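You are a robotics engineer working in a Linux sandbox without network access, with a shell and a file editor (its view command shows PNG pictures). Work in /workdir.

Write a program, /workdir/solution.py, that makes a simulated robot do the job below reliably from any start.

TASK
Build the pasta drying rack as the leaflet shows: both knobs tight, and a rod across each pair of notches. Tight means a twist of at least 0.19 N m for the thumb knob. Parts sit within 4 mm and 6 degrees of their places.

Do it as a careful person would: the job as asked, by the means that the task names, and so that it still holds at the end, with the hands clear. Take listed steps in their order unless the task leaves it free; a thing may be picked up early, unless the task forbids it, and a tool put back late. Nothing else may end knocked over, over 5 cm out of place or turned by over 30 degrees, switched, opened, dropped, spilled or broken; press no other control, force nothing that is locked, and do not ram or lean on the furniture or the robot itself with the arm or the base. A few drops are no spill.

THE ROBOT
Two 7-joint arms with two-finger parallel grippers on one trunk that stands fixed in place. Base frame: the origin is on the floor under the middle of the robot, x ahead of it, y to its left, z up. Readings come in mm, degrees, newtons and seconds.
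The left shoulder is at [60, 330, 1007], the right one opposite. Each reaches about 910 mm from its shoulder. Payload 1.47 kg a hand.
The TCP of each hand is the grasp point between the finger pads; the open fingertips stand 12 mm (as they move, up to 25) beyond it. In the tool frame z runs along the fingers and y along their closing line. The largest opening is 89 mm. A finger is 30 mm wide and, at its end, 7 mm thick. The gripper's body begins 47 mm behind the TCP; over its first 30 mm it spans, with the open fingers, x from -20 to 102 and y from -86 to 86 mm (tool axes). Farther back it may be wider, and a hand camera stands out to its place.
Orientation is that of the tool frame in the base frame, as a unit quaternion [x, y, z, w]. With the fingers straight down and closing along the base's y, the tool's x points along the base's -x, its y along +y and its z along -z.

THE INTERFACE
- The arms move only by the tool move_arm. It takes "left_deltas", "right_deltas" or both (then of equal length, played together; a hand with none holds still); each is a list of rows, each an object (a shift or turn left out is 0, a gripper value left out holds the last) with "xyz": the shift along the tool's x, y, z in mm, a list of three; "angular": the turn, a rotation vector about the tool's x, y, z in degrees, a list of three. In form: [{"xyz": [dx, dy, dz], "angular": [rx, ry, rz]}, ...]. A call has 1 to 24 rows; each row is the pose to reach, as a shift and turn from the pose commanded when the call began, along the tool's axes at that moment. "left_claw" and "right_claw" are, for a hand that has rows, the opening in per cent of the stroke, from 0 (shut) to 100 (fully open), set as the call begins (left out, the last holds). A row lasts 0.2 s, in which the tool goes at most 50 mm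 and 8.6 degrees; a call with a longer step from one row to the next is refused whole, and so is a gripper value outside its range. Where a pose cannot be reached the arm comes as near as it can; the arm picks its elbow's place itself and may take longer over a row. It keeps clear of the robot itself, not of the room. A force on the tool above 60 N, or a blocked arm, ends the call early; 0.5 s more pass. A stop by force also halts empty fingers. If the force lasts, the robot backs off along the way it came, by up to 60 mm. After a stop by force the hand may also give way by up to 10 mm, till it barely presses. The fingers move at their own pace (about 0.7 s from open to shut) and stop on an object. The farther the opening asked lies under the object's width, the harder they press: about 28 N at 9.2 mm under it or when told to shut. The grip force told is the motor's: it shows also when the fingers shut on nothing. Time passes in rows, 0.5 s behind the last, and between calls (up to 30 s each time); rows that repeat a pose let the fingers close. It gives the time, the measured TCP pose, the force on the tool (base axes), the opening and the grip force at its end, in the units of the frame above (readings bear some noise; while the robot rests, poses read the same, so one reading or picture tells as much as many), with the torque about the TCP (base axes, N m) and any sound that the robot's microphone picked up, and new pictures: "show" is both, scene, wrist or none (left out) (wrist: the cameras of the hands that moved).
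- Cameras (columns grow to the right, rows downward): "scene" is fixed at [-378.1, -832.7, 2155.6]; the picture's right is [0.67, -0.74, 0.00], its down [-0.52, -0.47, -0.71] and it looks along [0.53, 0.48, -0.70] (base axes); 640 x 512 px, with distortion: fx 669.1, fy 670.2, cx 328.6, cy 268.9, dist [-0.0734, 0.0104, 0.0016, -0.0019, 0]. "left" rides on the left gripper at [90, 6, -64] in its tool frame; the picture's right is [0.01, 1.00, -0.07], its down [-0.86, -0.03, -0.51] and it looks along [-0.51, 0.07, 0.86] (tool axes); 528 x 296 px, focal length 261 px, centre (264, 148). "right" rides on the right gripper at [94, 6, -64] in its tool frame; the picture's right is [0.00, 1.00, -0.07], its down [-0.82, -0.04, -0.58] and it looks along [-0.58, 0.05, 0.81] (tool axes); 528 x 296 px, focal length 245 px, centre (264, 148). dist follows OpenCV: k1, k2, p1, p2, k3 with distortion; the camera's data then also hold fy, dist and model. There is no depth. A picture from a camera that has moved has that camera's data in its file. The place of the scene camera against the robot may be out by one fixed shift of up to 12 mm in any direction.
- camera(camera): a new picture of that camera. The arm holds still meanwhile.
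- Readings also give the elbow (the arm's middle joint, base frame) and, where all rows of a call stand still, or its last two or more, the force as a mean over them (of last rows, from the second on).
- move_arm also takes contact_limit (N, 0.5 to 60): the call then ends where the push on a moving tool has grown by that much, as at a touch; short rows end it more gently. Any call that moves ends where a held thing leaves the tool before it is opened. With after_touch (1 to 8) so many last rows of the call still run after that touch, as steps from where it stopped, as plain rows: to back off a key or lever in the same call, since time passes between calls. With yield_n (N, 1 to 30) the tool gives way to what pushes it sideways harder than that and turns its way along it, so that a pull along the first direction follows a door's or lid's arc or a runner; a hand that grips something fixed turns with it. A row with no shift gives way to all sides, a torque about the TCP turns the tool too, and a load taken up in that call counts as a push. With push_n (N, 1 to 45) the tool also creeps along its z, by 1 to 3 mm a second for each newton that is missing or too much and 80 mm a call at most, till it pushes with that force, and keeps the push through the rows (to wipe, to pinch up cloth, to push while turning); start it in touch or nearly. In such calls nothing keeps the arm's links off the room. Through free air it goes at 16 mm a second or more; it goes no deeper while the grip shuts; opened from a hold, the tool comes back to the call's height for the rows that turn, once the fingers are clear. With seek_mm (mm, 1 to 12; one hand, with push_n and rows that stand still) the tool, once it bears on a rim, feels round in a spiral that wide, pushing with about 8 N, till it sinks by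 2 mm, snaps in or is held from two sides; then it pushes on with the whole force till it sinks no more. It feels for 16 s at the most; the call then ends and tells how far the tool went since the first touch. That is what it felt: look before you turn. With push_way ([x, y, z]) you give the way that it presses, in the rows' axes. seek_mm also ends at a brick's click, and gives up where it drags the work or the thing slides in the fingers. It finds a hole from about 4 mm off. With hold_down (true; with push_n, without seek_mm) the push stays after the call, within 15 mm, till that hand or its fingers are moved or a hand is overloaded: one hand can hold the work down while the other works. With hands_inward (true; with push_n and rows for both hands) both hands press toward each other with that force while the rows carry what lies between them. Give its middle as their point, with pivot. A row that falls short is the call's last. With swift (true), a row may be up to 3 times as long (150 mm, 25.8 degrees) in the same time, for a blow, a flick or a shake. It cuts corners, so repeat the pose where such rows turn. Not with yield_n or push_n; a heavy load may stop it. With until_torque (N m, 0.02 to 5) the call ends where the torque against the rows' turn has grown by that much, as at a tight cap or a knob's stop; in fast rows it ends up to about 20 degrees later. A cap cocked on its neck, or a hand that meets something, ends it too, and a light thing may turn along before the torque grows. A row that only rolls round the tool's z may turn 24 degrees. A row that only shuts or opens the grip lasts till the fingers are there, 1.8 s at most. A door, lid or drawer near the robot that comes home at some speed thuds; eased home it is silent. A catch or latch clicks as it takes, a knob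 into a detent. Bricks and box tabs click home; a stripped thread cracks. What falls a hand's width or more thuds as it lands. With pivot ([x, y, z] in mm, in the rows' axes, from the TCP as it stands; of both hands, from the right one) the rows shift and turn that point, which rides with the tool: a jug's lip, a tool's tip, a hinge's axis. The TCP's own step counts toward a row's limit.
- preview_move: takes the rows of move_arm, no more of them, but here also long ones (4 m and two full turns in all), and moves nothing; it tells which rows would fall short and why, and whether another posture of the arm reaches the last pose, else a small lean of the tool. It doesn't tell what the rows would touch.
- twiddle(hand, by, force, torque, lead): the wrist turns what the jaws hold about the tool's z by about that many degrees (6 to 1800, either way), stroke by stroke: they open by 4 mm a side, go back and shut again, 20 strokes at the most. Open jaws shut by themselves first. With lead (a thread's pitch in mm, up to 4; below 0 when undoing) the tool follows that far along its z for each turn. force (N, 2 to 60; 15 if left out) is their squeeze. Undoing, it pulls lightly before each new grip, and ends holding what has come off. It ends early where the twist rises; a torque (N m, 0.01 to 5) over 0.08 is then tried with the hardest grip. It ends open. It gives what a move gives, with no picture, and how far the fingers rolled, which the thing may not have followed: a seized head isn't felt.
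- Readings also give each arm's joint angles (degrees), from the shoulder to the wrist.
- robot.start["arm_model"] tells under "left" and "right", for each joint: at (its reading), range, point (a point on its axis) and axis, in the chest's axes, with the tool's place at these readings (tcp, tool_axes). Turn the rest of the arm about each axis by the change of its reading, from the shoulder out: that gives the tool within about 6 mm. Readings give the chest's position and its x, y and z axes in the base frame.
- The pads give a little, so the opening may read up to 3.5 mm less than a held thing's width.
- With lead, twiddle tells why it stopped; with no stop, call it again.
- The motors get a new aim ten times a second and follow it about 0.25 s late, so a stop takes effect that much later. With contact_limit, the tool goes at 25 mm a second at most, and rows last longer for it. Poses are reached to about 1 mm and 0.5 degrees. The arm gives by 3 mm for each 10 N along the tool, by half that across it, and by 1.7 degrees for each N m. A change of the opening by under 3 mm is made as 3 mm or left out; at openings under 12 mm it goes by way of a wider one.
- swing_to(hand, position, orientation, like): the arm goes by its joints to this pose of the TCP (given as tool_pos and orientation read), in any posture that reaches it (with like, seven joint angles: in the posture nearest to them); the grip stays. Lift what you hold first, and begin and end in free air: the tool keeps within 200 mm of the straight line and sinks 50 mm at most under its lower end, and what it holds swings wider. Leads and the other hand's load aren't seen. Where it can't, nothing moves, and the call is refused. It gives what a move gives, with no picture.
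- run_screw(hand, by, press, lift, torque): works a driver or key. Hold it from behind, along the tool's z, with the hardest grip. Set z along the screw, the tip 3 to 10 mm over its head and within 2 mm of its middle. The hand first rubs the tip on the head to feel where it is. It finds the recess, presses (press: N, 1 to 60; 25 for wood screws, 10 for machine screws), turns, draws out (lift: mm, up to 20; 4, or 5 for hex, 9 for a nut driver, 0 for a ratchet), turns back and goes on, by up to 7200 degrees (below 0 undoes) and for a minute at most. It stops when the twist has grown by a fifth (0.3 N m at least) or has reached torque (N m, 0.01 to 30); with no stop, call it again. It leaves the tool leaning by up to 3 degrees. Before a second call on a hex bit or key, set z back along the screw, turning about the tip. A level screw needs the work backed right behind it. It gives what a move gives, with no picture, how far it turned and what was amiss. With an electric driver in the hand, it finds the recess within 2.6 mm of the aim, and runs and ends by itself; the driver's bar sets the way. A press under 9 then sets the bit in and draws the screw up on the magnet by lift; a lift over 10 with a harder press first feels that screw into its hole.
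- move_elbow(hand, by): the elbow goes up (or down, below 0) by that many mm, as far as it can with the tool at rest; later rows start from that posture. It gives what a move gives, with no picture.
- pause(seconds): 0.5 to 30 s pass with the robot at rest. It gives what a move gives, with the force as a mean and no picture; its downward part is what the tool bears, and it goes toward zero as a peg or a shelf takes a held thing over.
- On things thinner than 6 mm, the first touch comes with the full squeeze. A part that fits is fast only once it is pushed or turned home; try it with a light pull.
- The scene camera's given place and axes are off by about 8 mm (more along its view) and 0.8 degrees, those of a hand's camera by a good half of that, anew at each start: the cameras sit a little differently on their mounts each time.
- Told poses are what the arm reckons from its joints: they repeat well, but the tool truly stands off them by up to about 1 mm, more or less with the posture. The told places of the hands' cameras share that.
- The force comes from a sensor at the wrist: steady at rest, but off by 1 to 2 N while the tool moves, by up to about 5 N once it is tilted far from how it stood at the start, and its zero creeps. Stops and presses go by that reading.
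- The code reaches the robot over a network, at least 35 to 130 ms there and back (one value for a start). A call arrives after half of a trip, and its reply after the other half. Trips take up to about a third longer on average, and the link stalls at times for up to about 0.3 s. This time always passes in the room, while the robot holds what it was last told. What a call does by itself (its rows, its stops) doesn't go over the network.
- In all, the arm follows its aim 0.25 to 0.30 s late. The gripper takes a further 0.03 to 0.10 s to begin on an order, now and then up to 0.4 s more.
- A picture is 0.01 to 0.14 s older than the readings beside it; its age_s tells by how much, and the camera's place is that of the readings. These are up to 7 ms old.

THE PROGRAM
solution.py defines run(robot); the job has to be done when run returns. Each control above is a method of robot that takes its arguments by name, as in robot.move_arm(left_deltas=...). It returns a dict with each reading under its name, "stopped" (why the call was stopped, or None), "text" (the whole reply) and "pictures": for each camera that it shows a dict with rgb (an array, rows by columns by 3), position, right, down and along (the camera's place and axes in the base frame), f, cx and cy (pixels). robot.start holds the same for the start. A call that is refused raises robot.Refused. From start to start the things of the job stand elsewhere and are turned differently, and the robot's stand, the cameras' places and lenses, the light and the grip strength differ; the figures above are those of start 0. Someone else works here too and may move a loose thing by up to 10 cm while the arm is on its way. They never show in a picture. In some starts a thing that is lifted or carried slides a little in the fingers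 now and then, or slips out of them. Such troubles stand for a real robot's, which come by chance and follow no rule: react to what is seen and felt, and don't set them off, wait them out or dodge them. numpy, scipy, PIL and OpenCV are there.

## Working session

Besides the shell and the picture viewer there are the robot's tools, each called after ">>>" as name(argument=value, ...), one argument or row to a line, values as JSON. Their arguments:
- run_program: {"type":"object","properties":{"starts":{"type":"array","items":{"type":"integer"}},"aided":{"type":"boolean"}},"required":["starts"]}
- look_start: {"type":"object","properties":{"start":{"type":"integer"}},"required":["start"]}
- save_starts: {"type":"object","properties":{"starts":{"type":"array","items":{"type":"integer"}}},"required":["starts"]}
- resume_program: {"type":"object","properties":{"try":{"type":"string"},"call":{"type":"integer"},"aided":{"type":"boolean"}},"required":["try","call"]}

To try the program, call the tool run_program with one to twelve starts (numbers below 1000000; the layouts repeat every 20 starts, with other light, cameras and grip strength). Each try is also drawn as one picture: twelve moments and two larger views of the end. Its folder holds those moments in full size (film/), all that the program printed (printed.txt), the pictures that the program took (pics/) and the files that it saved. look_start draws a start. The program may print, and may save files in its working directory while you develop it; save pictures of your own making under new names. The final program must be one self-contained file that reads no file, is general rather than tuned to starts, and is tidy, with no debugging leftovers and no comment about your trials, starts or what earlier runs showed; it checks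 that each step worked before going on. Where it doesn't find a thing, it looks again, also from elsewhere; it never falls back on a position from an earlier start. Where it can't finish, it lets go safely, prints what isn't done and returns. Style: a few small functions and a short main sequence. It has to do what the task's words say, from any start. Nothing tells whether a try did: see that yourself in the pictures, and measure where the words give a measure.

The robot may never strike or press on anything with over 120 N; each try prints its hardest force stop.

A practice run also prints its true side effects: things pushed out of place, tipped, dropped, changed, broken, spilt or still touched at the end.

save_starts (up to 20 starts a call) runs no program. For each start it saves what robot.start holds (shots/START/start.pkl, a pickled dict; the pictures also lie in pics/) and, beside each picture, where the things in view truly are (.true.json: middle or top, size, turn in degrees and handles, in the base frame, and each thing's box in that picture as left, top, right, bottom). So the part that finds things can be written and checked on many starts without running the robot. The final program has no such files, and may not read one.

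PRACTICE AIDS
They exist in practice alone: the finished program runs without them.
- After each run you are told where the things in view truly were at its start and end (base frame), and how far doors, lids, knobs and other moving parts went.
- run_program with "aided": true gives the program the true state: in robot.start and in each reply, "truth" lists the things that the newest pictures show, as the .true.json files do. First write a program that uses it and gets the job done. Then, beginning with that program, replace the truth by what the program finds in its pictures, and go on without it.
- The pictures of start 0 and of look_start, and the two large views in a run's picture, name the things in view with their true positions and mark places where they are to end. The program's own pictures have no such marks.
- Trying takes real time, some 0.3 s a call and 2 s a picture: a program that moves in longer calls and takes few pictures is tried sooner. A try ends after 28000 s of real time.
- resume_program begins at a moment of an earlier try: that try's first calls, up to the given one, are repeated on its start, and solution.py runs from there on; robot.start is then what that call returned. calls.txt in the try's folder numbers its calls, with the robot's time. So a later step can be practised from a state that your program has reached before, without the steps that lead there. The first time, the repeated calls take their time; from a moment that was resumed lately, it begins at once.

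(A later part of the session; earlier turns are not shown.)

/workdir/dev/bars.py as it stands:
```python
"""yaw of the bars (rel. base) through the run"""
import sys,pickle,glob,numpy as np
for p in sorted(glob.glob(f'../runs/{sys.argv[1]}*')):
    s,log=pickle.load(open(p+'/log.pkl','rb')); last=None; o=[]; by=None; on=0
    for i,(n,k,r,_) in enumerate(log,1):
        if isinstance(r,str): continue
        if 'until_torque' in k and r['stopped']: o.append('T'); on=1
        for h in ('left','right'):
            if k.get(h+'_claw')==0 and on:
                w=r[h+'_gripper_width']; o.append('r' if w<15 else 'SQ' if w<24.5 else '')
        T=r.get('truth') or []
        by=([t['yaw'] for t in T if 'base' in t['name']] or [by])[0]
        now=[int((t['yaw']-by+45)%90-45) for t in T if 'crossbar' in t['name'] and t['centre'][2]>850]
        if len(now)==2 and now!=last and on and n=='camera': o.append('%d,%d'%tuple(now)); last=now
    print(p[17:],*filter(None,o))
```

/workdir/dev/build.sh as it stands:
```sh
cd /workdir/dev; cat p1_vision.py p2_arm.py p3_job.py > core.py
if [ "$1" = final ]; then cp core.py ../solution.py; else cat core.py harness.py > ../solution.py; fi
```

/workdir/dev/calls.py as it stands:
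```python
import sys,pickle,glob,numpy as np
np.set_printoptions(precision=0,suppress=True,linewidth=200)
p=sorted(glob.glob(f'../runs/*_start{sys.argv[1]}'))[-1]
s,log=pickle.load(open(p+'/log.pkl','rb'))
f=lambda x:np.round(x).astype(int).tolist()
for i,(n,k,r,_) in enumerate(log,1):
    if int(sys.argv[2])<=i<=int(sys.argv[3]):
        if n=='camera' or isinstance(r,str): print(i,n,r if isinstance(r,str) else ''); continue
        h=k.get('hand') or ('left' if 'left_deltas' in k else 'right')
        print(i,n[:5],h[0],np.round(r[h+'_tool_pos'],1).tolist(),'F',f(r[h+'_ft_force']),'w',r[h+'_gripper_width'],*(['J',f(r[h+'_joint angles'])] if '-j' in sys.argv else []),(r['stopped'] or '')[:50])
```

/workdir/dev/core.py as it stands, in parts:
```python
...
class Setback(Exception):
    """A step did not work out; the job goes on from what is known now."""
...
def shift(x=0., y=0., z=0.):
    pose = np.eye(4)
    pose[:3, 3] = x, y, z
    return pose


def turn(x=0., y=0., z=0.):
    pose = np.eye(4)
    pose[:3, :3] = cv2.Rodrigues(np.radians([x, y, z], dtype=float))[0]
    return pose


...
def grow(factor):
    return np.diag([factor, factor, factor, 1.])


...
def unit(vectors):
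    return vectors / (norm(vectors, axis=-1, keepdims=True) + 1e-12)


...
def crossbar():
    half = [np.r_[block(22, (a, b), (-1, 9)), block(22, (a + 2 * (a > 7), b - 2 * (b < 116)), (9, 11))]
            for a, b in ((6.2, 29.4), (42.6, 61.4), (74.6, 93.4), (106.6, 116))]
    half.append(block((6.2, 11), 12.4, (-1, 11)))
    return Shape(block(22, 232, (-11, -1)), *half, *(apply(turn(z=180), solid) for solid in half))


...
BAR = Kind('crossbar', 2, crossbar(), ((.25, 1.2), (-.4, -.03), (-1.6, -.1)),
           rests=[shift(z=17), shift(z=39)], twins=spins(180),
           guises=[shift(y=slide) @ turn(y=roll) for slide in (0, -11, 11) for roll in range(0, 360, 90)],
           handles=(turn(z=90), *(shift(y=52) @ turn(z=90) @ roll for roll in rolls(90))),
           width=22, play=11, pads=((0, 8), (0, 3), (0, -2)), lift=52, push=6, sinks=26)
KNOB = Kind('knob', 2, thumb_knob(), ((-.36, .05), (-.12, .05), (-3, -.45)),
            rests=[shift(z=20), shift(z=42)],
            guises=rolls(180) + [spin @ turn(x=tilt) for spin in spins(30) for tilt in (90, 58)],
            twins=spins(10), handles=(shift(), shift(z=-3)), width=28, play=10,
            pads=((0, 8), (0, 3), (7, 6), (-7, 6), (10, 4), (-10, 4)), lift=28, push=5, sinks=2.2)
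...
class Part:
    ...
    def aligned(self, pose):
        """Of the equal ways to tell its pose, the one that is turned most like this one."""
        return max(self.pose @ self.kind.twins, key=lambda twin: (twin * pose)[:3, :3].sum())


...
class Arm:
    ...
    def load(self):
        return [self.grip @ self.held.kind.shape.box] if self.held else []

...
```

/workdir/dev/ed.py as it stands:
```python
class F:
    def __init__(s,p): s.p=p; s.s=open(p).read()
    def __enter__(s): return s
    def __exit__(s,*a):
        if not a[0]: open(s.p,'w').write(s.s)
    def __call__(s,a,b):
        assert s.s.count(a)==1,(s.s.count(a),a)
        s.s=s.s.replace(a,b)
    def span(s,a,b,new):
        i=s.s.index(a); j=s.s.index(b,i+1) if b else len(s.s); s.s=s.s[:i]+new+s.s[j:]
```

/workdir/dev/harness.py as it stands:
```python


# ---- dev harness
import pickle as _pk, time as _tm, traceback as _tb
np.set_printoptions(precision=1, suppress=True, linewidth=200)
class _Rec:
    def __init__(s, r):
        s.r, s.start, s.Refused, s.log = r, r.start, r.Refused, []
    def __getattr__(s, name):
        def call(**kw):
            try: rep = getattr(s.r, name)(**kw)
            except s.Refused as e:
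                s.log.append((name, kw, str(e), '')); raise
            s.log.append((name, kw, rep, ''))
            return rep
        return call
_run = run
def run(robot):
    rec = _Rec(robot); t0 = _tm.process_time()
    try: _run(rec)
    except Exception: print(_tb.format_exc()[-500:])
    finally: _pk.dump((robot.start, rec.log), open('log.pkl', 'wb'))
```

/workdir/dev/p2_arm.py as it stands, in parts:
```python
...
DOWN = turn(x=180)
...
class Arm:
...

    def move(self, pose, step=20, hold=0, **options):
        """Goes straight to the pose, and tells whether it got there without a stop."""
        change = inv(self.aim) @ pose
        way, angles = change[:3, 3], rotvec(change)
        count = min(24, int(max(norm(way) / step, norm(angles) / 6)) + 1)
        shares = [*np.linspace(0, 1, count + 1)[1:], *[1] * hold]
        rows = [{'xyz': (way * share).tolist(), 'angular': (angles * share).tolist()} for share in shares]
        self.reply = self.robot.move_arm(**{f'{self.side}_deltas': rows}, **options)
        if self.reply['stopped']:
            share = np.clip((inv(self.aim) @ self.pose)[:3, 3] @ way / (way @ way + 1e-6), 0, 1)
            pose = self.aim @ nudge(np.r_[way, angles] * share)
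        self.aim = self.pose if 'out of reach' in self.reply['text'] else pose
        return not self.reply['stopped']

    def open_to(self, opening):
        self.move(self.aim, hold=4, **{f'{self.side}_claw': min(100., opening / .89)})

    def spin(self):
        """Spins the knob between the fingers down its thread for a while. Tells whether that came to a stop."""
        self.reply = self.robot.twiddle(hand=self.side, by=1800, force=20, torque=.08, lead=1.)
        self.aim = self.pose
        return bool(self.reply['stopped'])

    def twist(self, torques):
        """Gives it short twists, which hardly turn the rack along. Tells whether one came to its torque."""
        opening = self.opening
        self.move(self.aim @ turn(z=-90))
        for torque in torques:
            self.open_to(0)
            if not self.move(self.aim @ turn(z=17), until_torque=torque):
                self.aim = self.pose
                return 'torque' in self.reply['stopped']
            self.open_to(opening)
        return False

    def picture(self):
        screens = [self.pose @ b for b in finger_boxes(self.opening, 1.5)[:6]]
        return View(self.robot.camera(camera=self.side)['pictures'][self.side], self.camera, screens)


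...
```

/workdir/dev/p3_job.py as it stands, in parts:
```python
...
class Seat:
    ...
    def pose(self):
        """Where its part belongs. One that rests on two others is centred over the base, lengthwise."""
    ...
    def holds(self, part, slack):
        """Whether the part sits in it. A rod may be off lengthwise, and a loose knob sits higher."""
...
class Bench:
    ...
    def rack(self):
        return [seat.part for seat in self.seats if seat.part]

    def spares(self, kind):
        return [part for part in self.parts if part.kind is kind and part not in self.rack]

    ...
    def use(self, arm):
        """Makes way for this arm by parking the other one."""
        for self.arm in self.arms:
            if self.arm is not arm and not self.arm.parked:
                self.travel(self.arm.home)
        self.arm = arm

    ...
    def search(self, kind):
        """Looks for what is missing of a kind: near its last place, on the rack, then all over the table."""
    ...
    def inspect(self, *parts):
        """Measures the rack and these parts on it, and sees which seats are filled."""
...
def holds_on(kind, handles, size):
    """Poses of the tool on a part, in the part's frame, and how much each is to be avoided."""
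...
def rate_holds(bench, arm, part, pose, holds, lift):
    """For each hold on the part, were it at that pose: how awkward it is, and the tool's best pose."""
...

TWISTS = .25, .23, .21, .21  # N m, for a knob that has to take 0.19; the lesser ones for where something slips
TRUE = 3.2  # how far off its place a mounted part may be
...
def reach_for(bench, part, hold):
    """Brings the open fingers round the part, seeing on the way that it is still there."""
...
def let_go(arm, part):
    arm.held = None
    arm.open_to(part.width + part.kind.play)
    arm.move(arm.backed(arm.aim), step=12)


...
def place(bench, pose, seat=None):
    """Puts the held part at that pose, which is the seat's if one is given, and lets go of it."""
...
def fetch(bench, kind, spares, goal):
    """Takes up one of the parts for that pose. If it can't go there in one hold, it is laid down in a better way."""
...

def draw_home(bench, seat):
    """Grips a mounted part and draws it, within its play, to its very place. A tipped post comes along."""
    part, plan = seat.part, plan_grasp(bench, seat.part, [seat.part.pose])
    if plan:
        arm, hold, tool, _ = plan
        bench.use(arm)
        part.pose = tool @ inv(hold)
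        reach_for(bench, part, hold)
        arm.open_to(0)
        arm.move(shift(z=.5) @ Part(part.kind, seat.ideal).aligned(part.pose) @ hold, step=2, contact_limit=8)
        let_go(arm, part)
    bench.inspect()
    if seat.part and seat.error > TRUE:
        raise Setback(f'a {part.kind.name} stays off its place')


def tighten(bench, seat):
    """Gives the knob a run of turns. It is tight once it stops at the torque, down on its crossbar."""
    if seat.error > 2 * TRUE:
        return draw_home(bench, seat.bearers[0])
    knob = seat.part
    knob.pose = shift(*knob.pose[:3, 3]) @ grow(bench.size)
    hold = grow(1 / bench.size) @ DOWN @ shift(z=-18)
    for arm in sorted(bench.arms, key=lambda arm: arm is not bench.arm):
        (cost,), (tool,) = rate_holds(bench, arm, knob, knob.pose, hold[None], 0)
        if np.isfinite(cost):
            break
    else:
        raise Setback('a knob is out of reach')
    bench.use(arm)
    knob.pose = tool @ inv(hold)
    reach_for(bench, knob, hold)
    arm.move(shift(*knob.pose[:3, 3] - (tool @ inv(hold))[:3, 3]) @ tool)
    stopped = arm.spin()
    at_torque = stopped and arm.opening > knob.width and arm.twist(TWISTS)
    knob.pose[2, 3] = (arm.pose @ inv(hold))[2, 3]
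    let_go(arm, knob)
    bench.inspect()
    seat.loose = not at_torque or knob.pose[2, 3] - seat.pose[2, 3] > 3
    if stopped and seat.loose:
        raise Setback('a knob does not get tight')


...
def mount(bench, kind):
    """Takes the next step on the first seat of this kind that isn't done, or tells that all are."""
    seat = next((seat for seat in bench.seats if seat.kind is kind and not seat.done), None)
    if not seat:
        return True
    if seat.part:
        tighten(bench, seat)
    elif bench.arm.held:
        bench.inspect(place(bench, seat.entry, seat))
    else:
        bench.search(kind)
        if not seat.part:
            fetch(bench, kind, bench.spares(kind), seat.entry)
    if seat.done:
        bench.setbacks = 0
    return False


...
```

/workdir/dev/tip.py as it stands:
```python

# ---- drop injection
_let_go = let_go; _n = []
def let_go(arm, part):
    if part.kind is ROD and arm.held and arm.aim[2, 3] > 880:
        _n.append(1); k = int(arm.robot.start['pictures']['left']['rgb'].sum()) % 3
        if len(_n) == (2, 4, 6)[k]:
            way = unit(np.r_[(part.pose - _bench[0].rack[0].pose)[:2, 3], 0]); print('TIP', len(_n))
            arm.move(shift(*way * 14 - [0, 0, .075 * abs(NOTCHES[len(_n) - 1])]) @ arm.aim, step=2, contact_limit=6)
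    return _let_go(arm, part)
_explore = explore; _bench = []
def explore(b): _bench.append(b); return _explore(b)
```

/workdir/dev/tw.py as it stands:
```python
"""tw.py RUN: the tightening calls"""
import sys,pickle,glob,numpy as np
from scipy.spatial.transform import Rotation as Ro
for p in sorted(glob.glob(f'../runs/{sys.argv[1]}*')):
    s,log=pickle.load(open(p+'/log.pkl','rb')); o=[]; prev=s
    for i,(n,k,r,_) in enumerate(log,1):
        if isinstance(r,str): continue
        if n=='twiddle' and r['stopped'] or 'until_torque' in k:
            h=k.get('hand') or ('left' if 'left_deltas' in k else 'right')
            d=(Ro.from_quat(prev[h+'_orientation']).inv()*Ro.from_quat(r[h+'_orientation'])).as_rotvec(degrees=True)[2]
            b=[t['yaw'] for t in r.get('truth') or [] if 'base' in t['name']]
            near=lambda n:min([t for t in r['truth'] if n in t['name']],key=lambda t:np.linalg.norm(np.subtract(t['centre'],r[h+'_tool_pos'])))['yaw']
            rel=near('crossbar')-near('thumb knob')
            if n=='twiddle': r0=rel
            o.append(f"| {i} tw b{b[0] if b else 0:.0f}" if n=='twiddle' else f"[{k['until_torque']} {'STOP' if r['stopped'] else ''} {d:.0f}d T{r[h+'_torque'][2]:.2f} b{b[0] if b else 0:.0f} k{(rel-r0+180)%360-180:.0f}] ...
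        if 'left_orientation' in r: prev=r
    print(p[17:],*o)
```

```bash
cd /workdir/dev && python3 calls.py 250 323 332 | cut -c1-120; python3 show.py 250 324 327 >/dev/null; python3 - <<'E'
import pickle,numpy as np
from scipy.spatial.transform import Rotation as Ro
s,log=pickle.load(open('../runs/029_start250/log.pkl','rb'))
for i in range(326,333):
    r=log[i-1][2]; print(i,Ro.from_quat(r['left_orientation']).as_matrix()[:,1:].T.round(2).tolist(),r['left_ft_force'],[(t['centre'],t['tilt']) for t in r.get('truth',[]) if 'post' in t['name']][1:])
E
```

```text
323 swing l [559.9, -2.7, 1000.0] F [0, 0, 0] w 42.5 
324 camera 
325 move_ l [559.2, -1.5, 991.3] F [0, 0, 1] w 42.5 
326 move_ l [559.0, 2.7, 929.2] F [0, 1, 1] w 42.5 
327 camera 
328 move_ l [559.0, 2.7, 929.2] F [0, 1, 1] w 25.7 
329 move_ l [560.2, 16.5, 930.4] F [0, 0, 0] w 25.7 
330 move_ l [560.3, 16.5, 930.6] F [0, 1, -1] w 32.4 
331 move_ l [559.8, 16.6, 1001.5] F [0, 1, 1] w 32.4 
332 swing l [459.0, 69.6, 1096.6] F [0, 1, 0] w 32.4 
326 [[-0.99, 0.1, 0.01], [0.0, 0.07, -1.0]] [0.0, 0.7, 0.6] [([560.0, 10.0, 838.0], 4)]Traceback (most recent call last):
  File "<stdin>", line 5, in <module>
KeyError: 'left_orientation'
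```

View /workdir/dev/a.png

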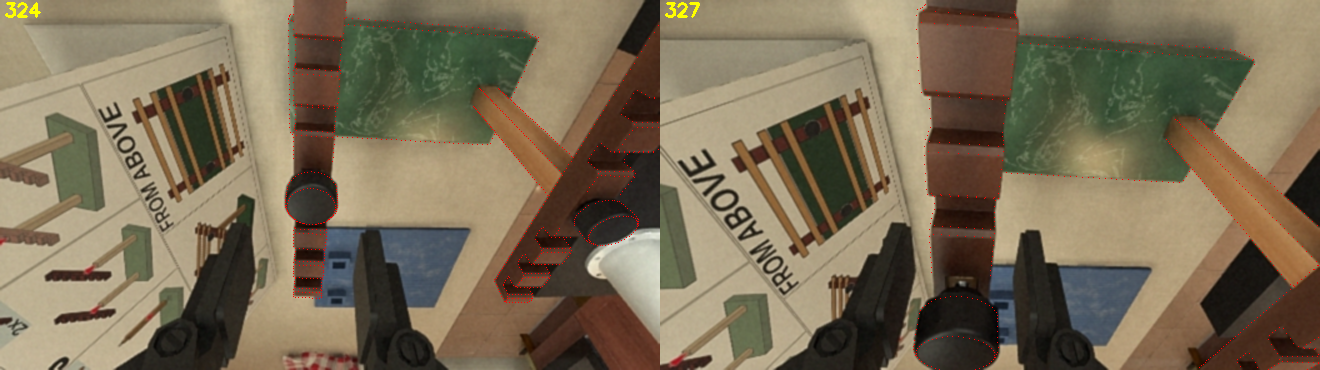

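```bash
cd /workdir/dev; cat > ../solution.py <<'E'
import numpy as np
def run(robot):
    def show(tag,r):
        T=r['truth']; near=lambda n:min([t for t in T if n in t['name']],key=lambda t:np.linalg.norm(np.subtract(t['centre'],r['left_tool_pos'])))['yaw']
        print(tag,bool(r['stopped']),r['left_torque'][2],'base',near('marble'),'bar',near('crossbar'),'k',(near('crossbar')-near('thumb knob'))%360,[t['tilt'] for t in T if 'post' in t['name']],r['left_joint angles'][6])
    show('0',robot.move_arm(left_deltas=[{}]*5,left_claw=0))
    for tq,n in ((.21,15),(.26,4),(.26,4)):
        show(tq,robot.move_arm(left_deltas=[{'angular':[0,0,2*i+2]} for i in range(n)],until_torque=tq))
E
```

```text
(no output)
```

>>> resume_program(
  try="027_start246",
  call=301,
  aided=true,
)

```text
start 246: the program ran to its end; ended at 859 s after 4 calls; force stops 0; side effects: pasta knob is still touched; picture: runs/030_start246/film.png
truly, at the start (base frame, mm): green marble base middle [533.0, 104.0, 759.0], turned -173.0 degrees; rack post middle [598.0, 408.0, 849.0], turned 86.0 degrees; notched crossbar middle [420.0, 354.0, 764.0], turned -94.0 degrees; rack post middle [590.0, 295.0, 849.0], turned -94.0 degrees; notched crossbar middle [474.0, 350.0, 764.0], turned -94.0 degrees; drying rod middle [413.0, -322.0, 768.0], turned 11.0 degrees; drying rod middle [449.0, -315.0, 768.0], turned 11.0 degrees; drying rod middle [487.0, -308.0, 768.0], turned -169.0 degrees; drying rod middle [524.0, -301.0, 768.0], turned -169.0 degrees; drying rod middle [560.0, -294.0, 768.0], turned -169.0 degrees; drying rod middle [596.0, -288.0, 768.0], turned -169.0 degrees; thumb knob middle [663.0, 287.0, 755.0], turned 14.0 degrees; thumb knob middle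 [661.0, 242.0, 755.0], turned 102.0 degrees; blue drying mat middle [513.0, 348.0, 757.0], turned -94.0 degrees; purple drying mat middle [505.0, -305.0, 756.0], turned -79.0 degrees
truly, at the end (base frame, mm): green marble base middle [536.0, 120.0, 759.0], turned 166.0 degrees; rack post middle [453.0, 141.0, 851.0], turned 77.0 degrees; notched crossbar middle [454.0, 141.0, 926.0], turned 76.0 degrees; rack post middle [618.0, 100.0, 851.0], turned -107.0 degrees; notched crossbar middle [619.0, 100.0, 926.0], turned 72.0 degrees; drying rod middle [413.0, -322.0, 768.0], turned 11.0 degrees; drying rod middle [449.0, -315.0, 768.0], turned 11.0 degrees; drying rod middle [487.0, -308.0, 768.0], turned -169.0 degrees; drying rod middle [524.0, -301.0, 768.0], turned -169.0 degrees; drying rod middle [560.0, -294.0, 768.0], turned -169.0 degrees; drying rod middle [596.0, -288.0, 768.0], turned -169.0 degrees; thumb knob middle [619.0, 100.0, 946.0], turned -178.0 degrees; thumb knob middle [453.0, 141.0, 945.0], turned -98.0 degrees; pasta rack leaflet middle [823.0, 142.0, 885.0], turned -98.0 degrees; blue drying mat middle [523.0, 343.0, 757.0], turned -94.0 degrees
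0 False 0.0 base -180.0 bar 90.0 k 248.0 [0, 0] 78.0
0.21 True 0.0 base 179.0 bar 87.0 k 249.0 [0, 0] 74.1
0.26 False 0.2 base 174.0 bar 80.0 k 250.0 [0, 0] 66.5
0.26 False 0.05 base 166.0 bar 72.0 k 250.0 [0, 0] 58.9
```

>>> resume_program(
  try="029_start250",
  call=276,
  aided=true,
)

```text
start 250: the program ran to its end; ended at 620 s after 4 calls; force stops 0; side effects: pasta knob is still touched; picture: runs/031_start250/film.png
truly, at the start (base frame, mm): green marble base middle [474.0, 38.0, 745.0], turned 3.0 degrees; rack post middle [549.0, 437.0, 835.0], turned -94.0 degrees; notched crossbar middle [371.0, 381.0, 750.0], turned -93.0 degrees; rack post middle [543.0, 324.0, 835.0], turned -93.0 degrees; notched crossbar middle [426.0, 378.0, 750.0], turned -93.0 degrees; drying rod middle [319.0, -296.0, 754.0], turned -173.0 degrees; drying rod middle [361.0, -291.0, 754.0], turned -173.0 degrees; drying rod middle [404.0, -286.0, 754.0], turned -173.0 degrees; drying rod middle [446.0, -281.0, 754.0], turned -173.0 degrees; drying rod middle [486.0, -277.0, 754.0], turned 7.0 degrees; drying rod middle [529.0, -272.0, 754.0], turned 7.0 degrees; thumb knob middle [545.0, 224.0, 741.0], turned -157.0 degrees; thumb knob middle [577.0, 295.0, 749.0], turned 24.0 degrees; purple drying mat middle [424.0, -284.0, 742.0], turned -83.0 degrees; blue drying mat middle [465.0, 375.0, 743.0], turned -93.0 degrees; pasta rack leaflet middle [747.0, 172.0, 865.0], turned -92.0 degrees
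truly, at the end (base frame, mm): green marble base middle [475.0, 23.0, 745.0], turned -9.0 degrees; rack post middle [391.0, 36.0, 838.0], turned 168.0 degrees; notched crossbar middle [392.0, 35.0, 913.0], turned 78.0 degrees; rack post middle [560.0, 10.0, 837.0], turned -99.0 degrees; notched crossbar middle [560.0, 10.0, 913.0], turned 81.0 degrees; drying rod middle [319.0, -296.0, 754.0], turned -173.0 degrees; drying rod middle [361.0, -291.0, 754.0], turned -173.0 degrees; drying rod middle [404.0, -286.0, 754.0], turned -173.0 degrees; drying rod middle [486.0, -277.0, 754.0], turned 7.0 degrees; drying rod middle [529.0, -272.0, 754.0], turned 7.0 degrees; thumb knob middle [392.0, 35.0, 933.0], turned 71.0 degrees; thumb knob middle [576.0, 297.0, 749.0], turned 33.0 degrees; purple drying mat middle [424.0, -284.0, 742.0], turned -83.0 degrees; pasta rack leaflet middle [747.0, 172.0, 865.0], turned -92.0 degrees; blue drying mat middle [465.0, 375.0, 743.0], turned -93.0 degrees
0 False 0.01 base 2.0 bar 93.0 k 6.0 [0, 0] -57.5
0.21 True 0.02 base 0.0 bar 88.0 k 6.0 [0, 0] -62.2
0.26 True 0.01 base -4.0 bar 85.0 k 7.0 [0, 0] -66.3
0.26 False 0.23 base -9.0 bar 78.0 k 7.0 [1, 0] -73.6
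```

```bash
cd /workdir/dev && python3 - <<'E'
from ed import F
with F('p2_arm.py') as r:
    r("def move(self, pose, step=20, hold=0, **options):","def move(self, pose, step=20, roll=6, hold=0, **options):")
    r("norm(angles) / 6))","norm(angles) / roll))")
    r.span("    def twist(self, torques):","    def picture(self):",'''    def twist(self, twists):
        """Twists it till that takes one of these torques, then a little more. Tells whether it came to one."""
        opening = self.opening
        self.move(self.aim @ turn(z=-90))
        for torque, roll in twists:
            self.open_to(0)
            self.move(self.aim @ turn(z=17), roll=roll, until_torque=torque)
            if 'torque' in (self.reply['stopped'] or ''):
                self.move(self.aim @ turn(z=7), roll=2, until_torque=torque + .05)
                return True
            self.open_to(opening)
        return False

''')
    r('''        self.aim = self.pose if 'out of reach' in self.reply['text'] else pose
''','''        reset = 'out of reach' in self.reply['text'] or 'is now the measured one' in self.reply['text']
        self.aim = self.pose if reset else pose
''')
with F('p3_job.py') as r:
    r.span("TWISTS = ","TRUE = ",'''# Torques over the 0.19 N m asked for, and degrees a row. Should the base slide, it lags behind the quick twists.
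TWISTS = (.22, 2), (.24, 6), (.22, 6), (.21, 6)
''')
    r.span("def draw_home(bench, seat):","    stopped = arm.spin()",'''def approach(bench, part, holds, hold_costs=0):
    """Brings a hand round a mounted part, in the best of these holds. Gives the arm, the hold and the tool's pose."""
    for arm in sorted(bench.arms, key=lambda arm: arm is not bench.arm):
        costs, tools = rate_holds(bench, arm, part, part.pose, holds, 0)
        best = (costs + hold_costs).argmin()
        if np.isfinite(costs[best]):
            bench.use(arm)
            part.pose = tools[best] @ inv(holds[best])
            reach_for(bench, part, holds[best])
            return arm, holds[best], tools[best]
    raise Setback(f'a {part.kind.name} is out of reach')


def draw_home(bench, seat):
    """Grips a crossbar or a rod off its middle and draws it to its very place. A tipped post comes along."""
    part = seat.part
    arm, hold, _ = approach(bench, part, *holds_on(part.kind, part.kind.handles[1:2], bench.size))
    goal = Part(part.kind, seat.ideal).aligned(part.pose)
    if part.kind is BAR:
        goal[2, 3] = part.pose[2, 3]
    arm.open_to(0)
    arm.move(goal @ hold, step=2, contact_limit=8)
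    let_go(arm, part)
    bench.inspect()
    if seat.part and seat.error > TRUE:
        raise Setback(f'a {part.kind.name} stays off its place')


def tighten(bench, seat):
    """Gives the knob a run of turns, on an upright post. It is tight once it takes the torque, down on its crossbar."""
    if seat.error > 2 * TRUE:
        return draw_home(bench, seat.bearers[0])
    knob = seat.part
    knob.pose = shift(*knob.pose[:3, 3]) @ grow(bench.size)
    arm, hold, tool = approach(bench, knob, np.array([grow(1 / bench.size) @ DOWN @ shift(z=-18)]))
    arm.move(shift(*knob.pose[:3, 3] - (tool @ inv(hold))[:3, 3]) @ tool)
''')
    r.span('''    """Takes the next step on the first seat of this kind''',"    if seat.done:\n        bench.setbacks = 0",'''    """Takes the next step on the first seat that isn't done, or tells that those of this kind are."""
    undone = [seat for seat in bench.seats if not seat.done]
    if not any(seat.kind is kind for seat in undone):
        return True
    seat = undone[0]
    if seat.part:
        tighten(bench, seat)
    elif bench.arm.held:
        bench.inspect(place(bench, seat.entry, seat))
    else:
        bench.search(seat.kind)
        if not seat.part:
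            fetch(bench, seat.kind, bench.spares(seat.kind), seat.entry)
''')
E
sh build.sh; python3 - <<'E'
import pickle,glob,collections,re
c=collections.Counter()
for p in glob.glob('../runs/02[79]*/log.pkl'):
    for n,k,r,_ in pickle.load(open(p,'rb'))[1]:
        if isinstance(r,dict) and r.get('stopped'): c[n,re.sub(r'[\d.]+|left|right','#',r['stopped'])[:200], r['stopped'] in r['text']]+=1
for k,v in c.items(): print(v,k)
E
```

```text
231 ('move_arm', "stopped in row # (# hand): the force on the tool changed by as much as was asked; the commanded pose now lies on the row's line, as far along as the tool got", True)
34 ('twiddle', 'the twist at the wrist rose to the torque asked for', True)
34 ('move_arm', 'stopped in row # (# hand): the torque grew by the amount asked; the commanded pose is now the measured one', True)
1 ('swing_to', 'stopped (# hand): the held thing # the tool; the commanded pose is now the measured one', True)
1 ('twiddle', 'the grip shut on nothing', True)
```

>>> run_program(
  starts=[250,246,20,274],
  aided=true,
)

```text
start 250: the program ran to its end; ended at 1278 s after 597 calls; force stops 0; side effects: none; picture: runs/032_start250/film.png
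truly, at the start (base frame, mm): green marble base middle [474.0, 38.0, 745.0], turned 3.0 degrees; rack post middle [549.0, 437.0, 835.0], turned -94.0 degrees; notched crossbar middle [371.0, 381.0, 750.0], turned -93.0 degrees; rack post middle [543.0, 324.0, 835.0], turned -93.0 degrees; notched crossbar middle [426.0, 378.0, 750.0], turned -93.0 degrees; drying rod middle [319.0, -296.0, 754.0], turned -173.0 degrees; drying rod middle [361.0, -291.0, 754.0], turned -173.0 degrees; drying rod middle [404.0, -286.0, 754.0], turned -173.0 degrees; drying rod middle [446.0, -281.0, 754.0], turned -173.0 degrees; drying rod middle [486.0, -277.0, 754.0], turned 7.0 degrees; drying rod middle [529.0, -272.0, 754.0], turned 7.0 degrees; thumb knob middle [545.0, 224.0, 741.0], turned -157.0 degrees; thumb knob middle [577.0, 295.0, 749.0], turned 24.0 degrees; purple drying mat middle [424.0, -284.0, 742.0], turned -83.0 degrees; blue drying mat middle [465.0, 375.0, 743.0], turned -93.0 degrees; pasta rack leaflet middle [747.0, 172.0, 865.0], turned -92.0 degrees
truly, at the end (base frame, mm): green marble base middle [477.0, 44.0, 745.0], turned -10.0 degrees; rack post middle [393.0, 58.0, 837.0], turned 170.0 degrees; notched crossbar middle [393.0, 58.0, 913.0], turned 79.0 degrees; rack post middle [561.0, 29.0, 837.0], turned -100.0 degrees; notched crossbar middle [562.0, 29.0, 913.0], turned -100.0 degrees; drying rod middle [483.0, 78.0, 917.0], turned -100.0 degrees; drying rod middle [460.0, -49.0, 917.0], turned 80.0 degrees; drying rod middle [489.0, 107.0, 917.0], turned -100.0 degrees; drying rod middle [466.0, -20.0, 917.0], turned -100.0 degrees; drying rod middle [472.0, 10.0, 917.0], turned 80.0 degrees; drying rod middle [494.0, 137.0, 917.0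], turned 80.0 degrees; thumb knob middle [393.0, 58.0, 933.0], turned 74.0 degrees; thumb knob middle [561.0, 29.0, 933.0], turned 126.0 degrees; blue drying mat middle [465.0, 375.0, 743.0], turned -93.0 degrees
Setback: the left arm was stopped: stopped (left hand): the held thing left the tool; the commanded pose is now the measured one.
The rack is built.

start 246: the program ran to its end; ended at 1376 s after 602 calls; force stops 0; side effects: none; picture: runs/032_start246/film.png
truly, at the start (base frame, mm): green marble base middle [533.0, 104.0, 759.0], turned -173.0 degrees; rack post middle [598.0, 408.0, 849.0], turned 86.0 degrees; notched crossbar middle [420.0, 354.0, 764.0], turned -94.0 degrees; rack post middle [590.0, 295.0, 849.0], turned -94.0 degrees; notched crossbar middle [474.0, 350.0, 764.0], turned -94.0 degrees; drying rod middle [413.0, -322.0, 768.0], turned 11.0 degrees; drying rod middle [449.0, -315.0, 768.0], turned 11.0 degrees; drying rod middle [487.0, -308.0, 768.0], turned -169.0 degrees; drying rod middle [524.0, -301.0, 768.0], turned -169.0 degrees; drying rod middle [560.0, -294.0, 768.0], turned -169.0 degrees; drying rod middle [596.0, -288.0, 768.0], turned -169.0 degrees; thumb knob middle [663.0, 287.0, 755.0], turned 14.0 degrees; thumb knob middle [661.0, 242.0, 755.0], turned 102.0 degrees; blue drying mat middle [513.0, 348.0, 757.0], turned -94.0 degrees; purple drying mat middle [505.0, -305.0, 756.0], turned -79.0 degrees
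truly, at the end (base frame, mm): green marble base middle [535.0, 97.0, 759.0], turned 175.0 degrees; rack post middle [450.0, 105.0, 851.0], turned 85.0 degrees; notched crossbar middle [450.0, 105.0, 926.0], turned 84.0 degrees; rack post middle [619.0, 90.0, 851.0], turned -95.0 degrees; notched crossbar middle [619.0, 90.0, 926.0], turned 85.0 degrees; drying rod middle [538.0, 132.0, 930.0], turned 85.0 degrees; drying rod middle [527.0, 5.0, 930.0], turned 85.0 degrees; drying rod middle [542.0, 161.0, 930.0], turned 85.0 degrees; drying rod middle [529.0, 35.0, 930.0], turned -95.0 degrees; drying rod middle [543.0, 191.0, 930.0], turned 85.0 degrees; drying rod middle [532.0, 64.0, 930.0], turned -95.0 degrees; thumb knob middle [619.0, 90.0, 945.0], turned 168.0 degrees; thumb knob middle [450.0, 105.0, 945.0], turned -85.0 degrees
Setback: a knob is no longer where it was.
Setback: a rod is no longer where it was.
The rack is built.

start 20: the program ran to its end; ended at 1327 s after 565 calls; force stops 0; side effects: none; picture: runs/032_start20/film.png
truly, at the start (base frame, mm): green marble base middle [663.0, -67.0, 750.0], turned -91.0 degrees; rack post middle [679.0, 317.0, 847.0], turned -89.0 degrees; notched crossbar middle [497.0, 232.0, 755.0], turned -86.0 degrees; rack post middle [688.0, 195.0, 847.0], turned -86.0 degrees; notched crossbar middle [556.0, 236.0, 755.0], turned -86.0 degrees; drying rod middle [556.0, -364.0, 760.0], turned -177.0 degrees; drying rod middle [595.0, -362.0, 760.0], turned -177.0 degrees; drying rod middle [635.0, -360.0, 760.0], turned -177.0 degrees; drying rod middle [675.0, -358.0, 760.0], turned -177.0 degrees; drying rod middle [713.0, -357.0, 760.0], turned 3.0 degrees; drying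 rod middle [753.0, -355.0, 760.0], turned 3.0 degrees; thumb knob middle [711.0, 348.0, 754.0], turned 105.0 degrees; thumb knob middle [643.0, 353.0, 754.0], turned 165.0 degrees; blue drying mat middle [598.0, 240.0, 748.0], turned -86.0 degrees; purple drying mat middle [654.0, -359.0, 747.0], turned -87.0 degrees
truly, at the end (base frame, mm): green marble base middle [655.0, -67.0, 750.0], turned -105.0 degrees; rack post middle [678.0, 22.0, 849.0], turned -104.0 degrees; notched crossbar middle [678.0, 22.0, 929.0], turned -15.0 degrees; rack post middle [632.0, -155.0, 849.0], turned -15.0 degrees; notched crossbar middle [632.0, -155.0, 929.0], turned 166.0 degrees; drying rod middle [557.0, -41.0, 934.0], turned -15.0 degrees; drying rod middle [589.0, -50.0, 934.0], turned -14.0 degrees; drying rod middle [620.0, -57.0, 934.0], turned -14.0 degrees; drying rod middle [691.0, -76.0, 934.0], turned -14.0 degrees; drying rod middle [723.0, -84.0, 934.0], turned -14.0 degrees; drying rod middle [753.0, -92.0, 934.0], turned -15.0 degrees; thumb knob middle [678.0, 22.0, 951.0], turned -119.0 degrees; thumb knob middle [632.0, -155.0, 951.0], turned 58.0 degrees
The rack is built.

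start 274: the program ran to its end; ended at 1081 s after 493 calls; force stops 0; side effects: none; picture: runs/032_start274/film.png
truly, at the start (base frame, mm): green marble base middle [597.0, -21.0, 754.0], turned 55.0 degrees; rack post middle [612.0, 332.0, 842.0], turned 91.0 degrees; notched crossbar middle [442.0, 265.0, 758.0], turned -89.0 degrees; rack post middle [613.0, 221.0, 842.0], turned -89.0 degrees; notched crossbar middle [495.0, 266.0, 758.0], turned -89.0 degrees; drying rod middle [496.0, -353.0, 764.0], turned -165.0 degrees; drying rod middle [533.0, -343.0, 764.0], turned -165.0 degrees; drying rod middle [569.0, -333.0, 764.0], turned -165.0 degrees; drying rod middle [606.0, -323.0, 764.0], turned -165.0 degrees; drying rod middle [641.0, -314.0, 764.0], turned 15.0 degrees; drying rod middle [677.0, -303.0, 764.0], turned 15.0 degrees; thumb knob middle [688.0, 224.0, 750.0], turned 97.0 degrees; thumb knob middle [541.0, 352.0, 757.0], turned -11.0 degrees; purple drying mat middle [587.0, -328.0, 751.0], turned -75.0 degrees; checked napkin middle [601.0, 690.0, 764.0], its own corners [[575.0, 623.0, 741.0], [504.0, 720.0, 748.0], [554.0, 774.0, 741.0], [735.0, 646.0, 741.0]], 27% lying open
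truly, at the end (base frame, mm): green marble base middle [597.0, -21.0, 754.0], turned 55.0 degrees; rack post middle [645.0, 48.0, 844.0], turned 55.0 degrees; notched crossbar middle [645.0, 48.0, 917.0], turned -35.0 degrees; rack post middle [550.0, -89.0, 844.0], turned -125.0 degrees; notched crossbar middle [550.0, -90.0, 917.0], turned -35.0 degrees; drying rod middle [625.0, -40.0, 921.0], turned -34.0 degrees; drying rod middle [522.0, 31.0, 921.0], turned -34.0 degrees; drying rod middle [650.0, -56.0, 921.0], turned -34.0 degrees; drying rod middle [547.0, 14.0, 921.0], turned -34.0 degrees; drying rod middle [571.0, -2.0, 921.0], turned 145.0 degrees; drying rod middle [673.0, -74.0, 921.0], turned 146.0 degrees; thumb knob middle [645.0, 48.0, 936.0], turned 35.0 degrees; thumb knob middle [550.0, -90.0, 936.0], turned -146.0 degrees
The rack is built.
```

```bash
cd /workdir/dev; python3 tw.py 032 | sed 's/ STOP/S/g; s/0\./\./g'; python3 chk.py 032 | cut -c10-; python3 bars.py 032 | sed 's/ r//g'; (python3 replay.py 032_start246 180 602 -v > rp/032_start246.txt 2>&1 &) ; python3 replay.py 032_start250 100 597 -v > rp/032_start250.txt 2>&1; sleep 20; grep -h -B2 -A1 ">> Set" rp/032_start246.txt rp/032_start250.txt | cut -c1-150
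```

```text
20 | 271 tw b-95 [.22S 9d T.10 b-95 k1] [.27  7d T.19 b-101 k1] | 358 tw b-101 [.22S 8d T.03 b-101 k4] [.27  7d T.24 b-104 k8]
246 | 249 tw b-175 [.22S 9d T.01 b-176 k0] [.27  7d T.06 b178 k1] | 357 tw b177 [.22S 12d T.06 b177 k9] [.27  7d T.22 b175 k13]
250 | 283 tw b3 [.22S 4d T.00 b2 k1] [.27  6d T.21 b-2 k3] | 346 tw b-4 [.22S 5d T.00 b-7 k0] [.27  7d T.21 b-10 k1]
274 | 237 tw b55 [.22S 7d T.08 b55 k0] [.27  6d T.29 b55 k6] | 296 tw b55 [.22S 7d T.04 b55 k5] [.27  7d T.22 b55 k8]
20 base moved 8mm -14d | post 0.6mm 1d |sbar 1.1mm 1d |knob 0.7mm 0d | rod 1.7mm 1d
246 base moved 7mm 348d | post 0.8mm 0d |sbar 0.9mm 1d |knob 0.9mm 0d | rod 1.9mm 0d
250 base moved 7mm -13d | post 1.0mm 0d |sbar 0.8mm 1d |knob 0.7mm 0d | rod 1.4mm 0d
274 base moved 0mm 0d | post 0.8mm 0d |sbar 1.2mm 0d |knob 1.5mm 0d | rod 2.3mm 1d
20 T -3,0 -3,-3 T SQ 0,-3 SQ 0,0 -1,0 0,1
246 T -3,1 -3,-2 T -3,-3 SQ -1,-3 SQ -1,0 0,0 -1,0
250 T -3,0 -3,2 -3,-2 T SQ -1,-2 SQ -1,0 0,0 -1,0
274 T -2,0 -2,1 -2,-1 T -2,-2 SQ 0,-2 SQ 0,0
271 pick knob left [663.1 286.6 760.3] e[ 0.1 -0.3  1.4] y14 t0
278 knob 2v 0.53/224 d0.8 e[-38.  -67.5   2.6] y20 t0
279 >> Setback: a knob is no longer where it was.
296 admit knob True 0.90/346 e[ 0.3 -0.2 -0.5] y20 t0
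--
418 rod 1v 0.88/152 d0.6 e[1.  0.3 1.8] y-169 t90
421 rod 2v 0.95/232 d20.7 e[  5.1 -19.6   1.7] y-169 t90
422 >> Setback: a rod is no longer where it was.
437 admit rod True 0.79/459 e[0.4 1.6 0.9] y-169 t90
--
152 cros 2v 0.97/577 d0.6 e[-0.4 -0.8 -0.2] y-93 t0
155 STOP swing_to stopped (left hand): the held thing left the tool; the commanded pose is now the measured one
155 >> Setback: the left arm was stopped: stopped (left hand): the held thing left the tool; the commanded pose is now the measured one.
164 admit crossbar True 0.85/1606 e[ 0.4 -0.5 -0.7] y-151 t61
```

```bash
cd /workdir/dev && sh build.sh; cat tip.py >> ../solution.py; cat >> ../solution.py <<'E'
_approach = approach; _k = []
def approach(bench, part, *a):
    arm, hold, tool = _approach(bench, part, *a)
    if part.kind is KNOB:
        _k.append(1)
        if len(_k) in (1, 5):
            way = unit(bench.rack[0].pose[:3, :3] @ ([0, 1., 0] if len(_k) == 1 else [-1., -1, 0])); print('TIP post')
            arm.open_to(0); arm.move(shift(*way * (13 if len(_k) == 1 else 18)) @ arm.aim, step=2, contact_limit=6); let_go(arm, part); bench.inspect()
            raise Setback('tipped by %.0f' % max(s.error for s in bench.seats if s.kind is KNOB and s.part))
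    return arm, hold, tool
E
tail -11 ../solution.py > tip2.py
```

```text
(no output)
```

>>> run_program(
  starts=[250,221,275],
  aided=true,
)

```text
start 250: the program ran to its end; ended at 1312 s after 606 calls; force stops 0; side effects: none; picture: runs/033_start250/film.png
truly, at the start (base frame, mm): green marble base middle [474.0, 38.0, 745.0], turned 3.0 degrees; rack post middle [549.0, 437.0, 835.0], turned -94.0 degrees; notched crossbar middle [371.0, 381.0, 750.0], turned -93.0 degrees; rack post middle [543.0, 324.0, 835.0], turned -93.0 degrees; notched crossbar middle [426.0, 378.0, 750.0], turned -93.0 degrees; drying rod middle [319.0, -296.0, 754.0], turned -173.0 degrees; drying rod middle [361.0, -291.0, 754.0], turned -173.0 degrees; drying rod middle [404.0, -286.0, 754.0], turned -173.0 degrees; drying rod middle [446.0, -281.0, 754.0], turned -173.0 degrees; drying rod middle [486.0, -277.0, 754.0], turned 7.0 degrees; drying rod middle [529.0, -272.0, 754.0], turned 7.0 degrees; thumb knob middle [545.0, 224.0, 741.0], turned -157.0 degrees; thumb knob middle [577.0, 295.0, 749.0], turned 24.0 degrees; purple drying mat middle [424.0, -284.0, 742.0], turned -83.0 degrees; blue drying mat middle [465.0, 375.0, 743.0], turned -93.0 degrees; pasta rack leaflet middle [747.0, 172.0, 865.0], turned -92.0 degrees
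truly, at the end (base frame, mm): green marble base middle [471.0, 32.0, 745.0], turned -12.0 degrees; rack post middle [388.0, 49.0, 837.0], turned 168.0 degrees; notched crossbar middle [387.0, 49.0, 913.0], turned 78.0 degrees; rack post middle [555.0, 14.0, 837.0], turned -102.0 degrees; notched crossbar middle [555.0, 14.0, 913.0], turned 78.0 degrees; drying rod middle [479.0, 66.0, 917.0], turned -102.0 degrees; drying rod middle [452.0, -61.0, 917.0], turned -102.0 degrees; drying rod middle [484.0, 95.0, 917.0], turned -102.0 degrees; drying rod middle [457.0, -31.0, 917.0], turned -102.0 degrees; drying rod middle [464.0, -1.0, 917.0], turned 78.0 degrees; drying rod middle [491.0, 124.0, 917.0], turned 78.0 degrees; thumb knob middle [387.0, 49.0, 933.0], turned 69.0 degrees; thumb knob middle [555.0, 14.0, 933.0], turned 125.0 degrees; blue drying mat middle [465.0, 375.0, 743.0], turned -93.0 degrees
TIP post
Setback: tipped by 13.
TIP post
Setback: tipped by 0.
TIP 6
The rack is built.

start 221: the program ran to its end; ended at 1379 s after 625 calls; force stops 0; side effects: none; picture: runs/033_start221/film.png
truly, at the start (base frame, mm): green marble base middle [574.0, 107.0, 762.0], turned -33.0 degrees; rack post middle [680.0, 495.0, 864.0], turned 84.0 degrees; notched crossbar middle [479.0, 431.0, 767.0], turned -93.0 degrees; rack post middle [673.0, 367.0, 864.0], turned -93.0 degrees; notched crossbar middle [540.0, 427.0, 767.0], turned -93.0 degrees; drying rod middle [467.0, -222.0, 771.0], turned 165.0 degrees; drying rod middle [505.0, -233.0, 771.0], turned 165.0 degrees; drying rod middle [542.0, -243.0, 771.0], turned -15.0 degrees; drying rod middle [581.0, -253.0, 771.0], turned -15.0 degrees; drying rod middle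 [620.0, -264.0, 771.0], turned -15.0 degrees; drying rod middle [658.0, -275.0, 771.0], turned -15.0 degrees; thumb knob middle [660.0, 297.0, 766.0], turned -71.0 degrees; thumb knob middle [612.0, 319.0, 766.0], turned 30.0 degrees; purple drying mat middle [562.0, -248.0, 758.0], turned -105.0 degrees; blue drying mat middle [585.0, 425.0, 760.0], turned -93.0 degrees
truly, at the end (base frame, mm): green marble base middle [574.0, 107.0, 762.0], turned -33.0 degrees; rack post middle [494.0, 160.0, 866.0], turned 57.0 degrees; notched crossbar middle [494.0, 159.0, 951.0], turned -125.0 degrees; rack post middle [654.0, 53.0, 866.0], turned -123.0 degrees; notched crossbar middle [654.0, 54.0, 951.0], turned -124.0 degrees; drying rod middle [551.0, 75.0, 956.0], turned 57.0 degrees; drying rod middle [634.0, 195.0, 956.0], turned 57.0 degrees; drying rod middle [533.0, 46.0, 956.0], turned -123.0 degrees; drying rod middle [613.0, 167.0, 956.0], turned 57.0 degrees; drying rod middle [513.0, 19.0, 956.0], turned -123.0 degrees; drying rod middle [594.0, 139.0, 956.0], turned 57.0 degrees; thumb knob middle [654.0, 53.0, 973.0], turned 161.0 degrees; thumb knob middle [494.0, 160.0, 973.0], turned -5.0 degrees
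Setback: a crossbar did not come up.
TIP post
Setback: tipped by 13.
TIP post
Setback: tipped by 1.
TIP 6
The rack is built.

start 275: the program ran to its end; ended at 1497 s after 674 calls; force stops 0; side effects: none; picture: runs/033_start275/film.png
truly, at the start (base frame, mm): green marble base middle [389.0, 90.0, 764.0], turned -175.0 degrees; rack post middle [464.0, 501.0, 861.0], turned 94.0 degrees; notched crossbar middle [247.0, 439.0, 769.0], turned -92.0 degrees; rack post middle [465.0, 379.0, 861.0], turned -90.0 degrees; notched crossbar middle [336.0, 429.0, 769.0], turned -90.0 degrees; drying rod middle [315.0, -182.0, 775.0], turned -5.0 degrees; drying rod middle [353.0, -185.0, 775.0], turned -5.0 degrees; drying rod middle [391.0, -189.0, 775.0], turned 175.0 degrees; drying rod middle [429.0, -192.0, 775.0], turned 175.0 degrees; drying rod middle [467.0, -196.0, 775.0], turned 175.0 degrees; drying rod middle [505.0, -199.0, 775.0], turned 175.0 degrees; thumb knob middle [508.0, 458.0, 768.0], turned 146.0 degrees; thumb knob middle [469.0, 287.0, 760.0], turned 132.0 degrees; purple drying mat middle [410.0, -191.0, 761.0], turned -95.0 degrees; pasta rack leaflet middle [656.0, 211.0, 888.0], turned -92.0 degrees; blue drying mat middle [378.0, 429.0, 762.0], turned -90.0 degrees
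truly, at the end (base frame, mm): green marble base middle [389.0, 90.0, 764.0], turned -175.0 degrees; rack post middle [297.0, 82.0, 863.0], turned 5.0 degrees; notched crossbar middle [297.0, 81.0, 943.0], turned -85.0 degrees; rack post middle [480.0, 98.0, 863.0], turned -85.0 degrees; notched crossbar middle [480.0, 98.0, 943.0], turned 94.0 degrees; drying rod middle [383.0, 159.0, 948.0], turned -85.0 degrees; drying rod middle [381.0, 191.0, 948.0], turned -85.0 degrees; drying rod middle [392.0, 53.0, 948.0], turned 95.0 degrees; drying rod middle [395.0, 22.0, 948.0], turned 95.0 degrees; drying rod middle [398.0, -11.0, 948.0], turned 95.0 degrees; drying rod middle [386.0, 126.0, 948.0], turned 95.0 degrees; thumb knob middle [480.0, 98.0, 964.0], turned -1.0 degrees; thumb knob middle [297.0, 82.0, 964.0], turned -24.0 degrees; blue drying mat middle [378.0, 429.0, 762.0], turned -90.0 degrees
Setback: a crossbar did not come up.
Setback: a knob is no longer where it was.
TIP post
Setback: tipped by 13.
TIP post
Setback: tipped by 14.
TIP 4
The rack is built.
```

```bash
cd /workdir/dev && python3 chk.py 033 | cut -c10-; sh build.sh; awk 'length>120{print FILENAME":"FNR": "length}' p1_vision.py p2_arm.py p3_job.py; cp core.py good_033.py
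```

```text
221 base moved 0mm 0d | post 1.2mm 0d |sbar 0.9mm 2d |knob 1.2mm 0d | rod 2.5mm 0d
250 base moved 7mm -15d | post 1.1mm 0d |sbar 0.8mm 0d |knob 0.7mm 0d | rod 1.4mm 0d
275 base moved 0mm 0d | post 1.3mm 0d |sbar 1.6mm 1d |knob 1.3mm 0d | rod 0.9mm 0d
```

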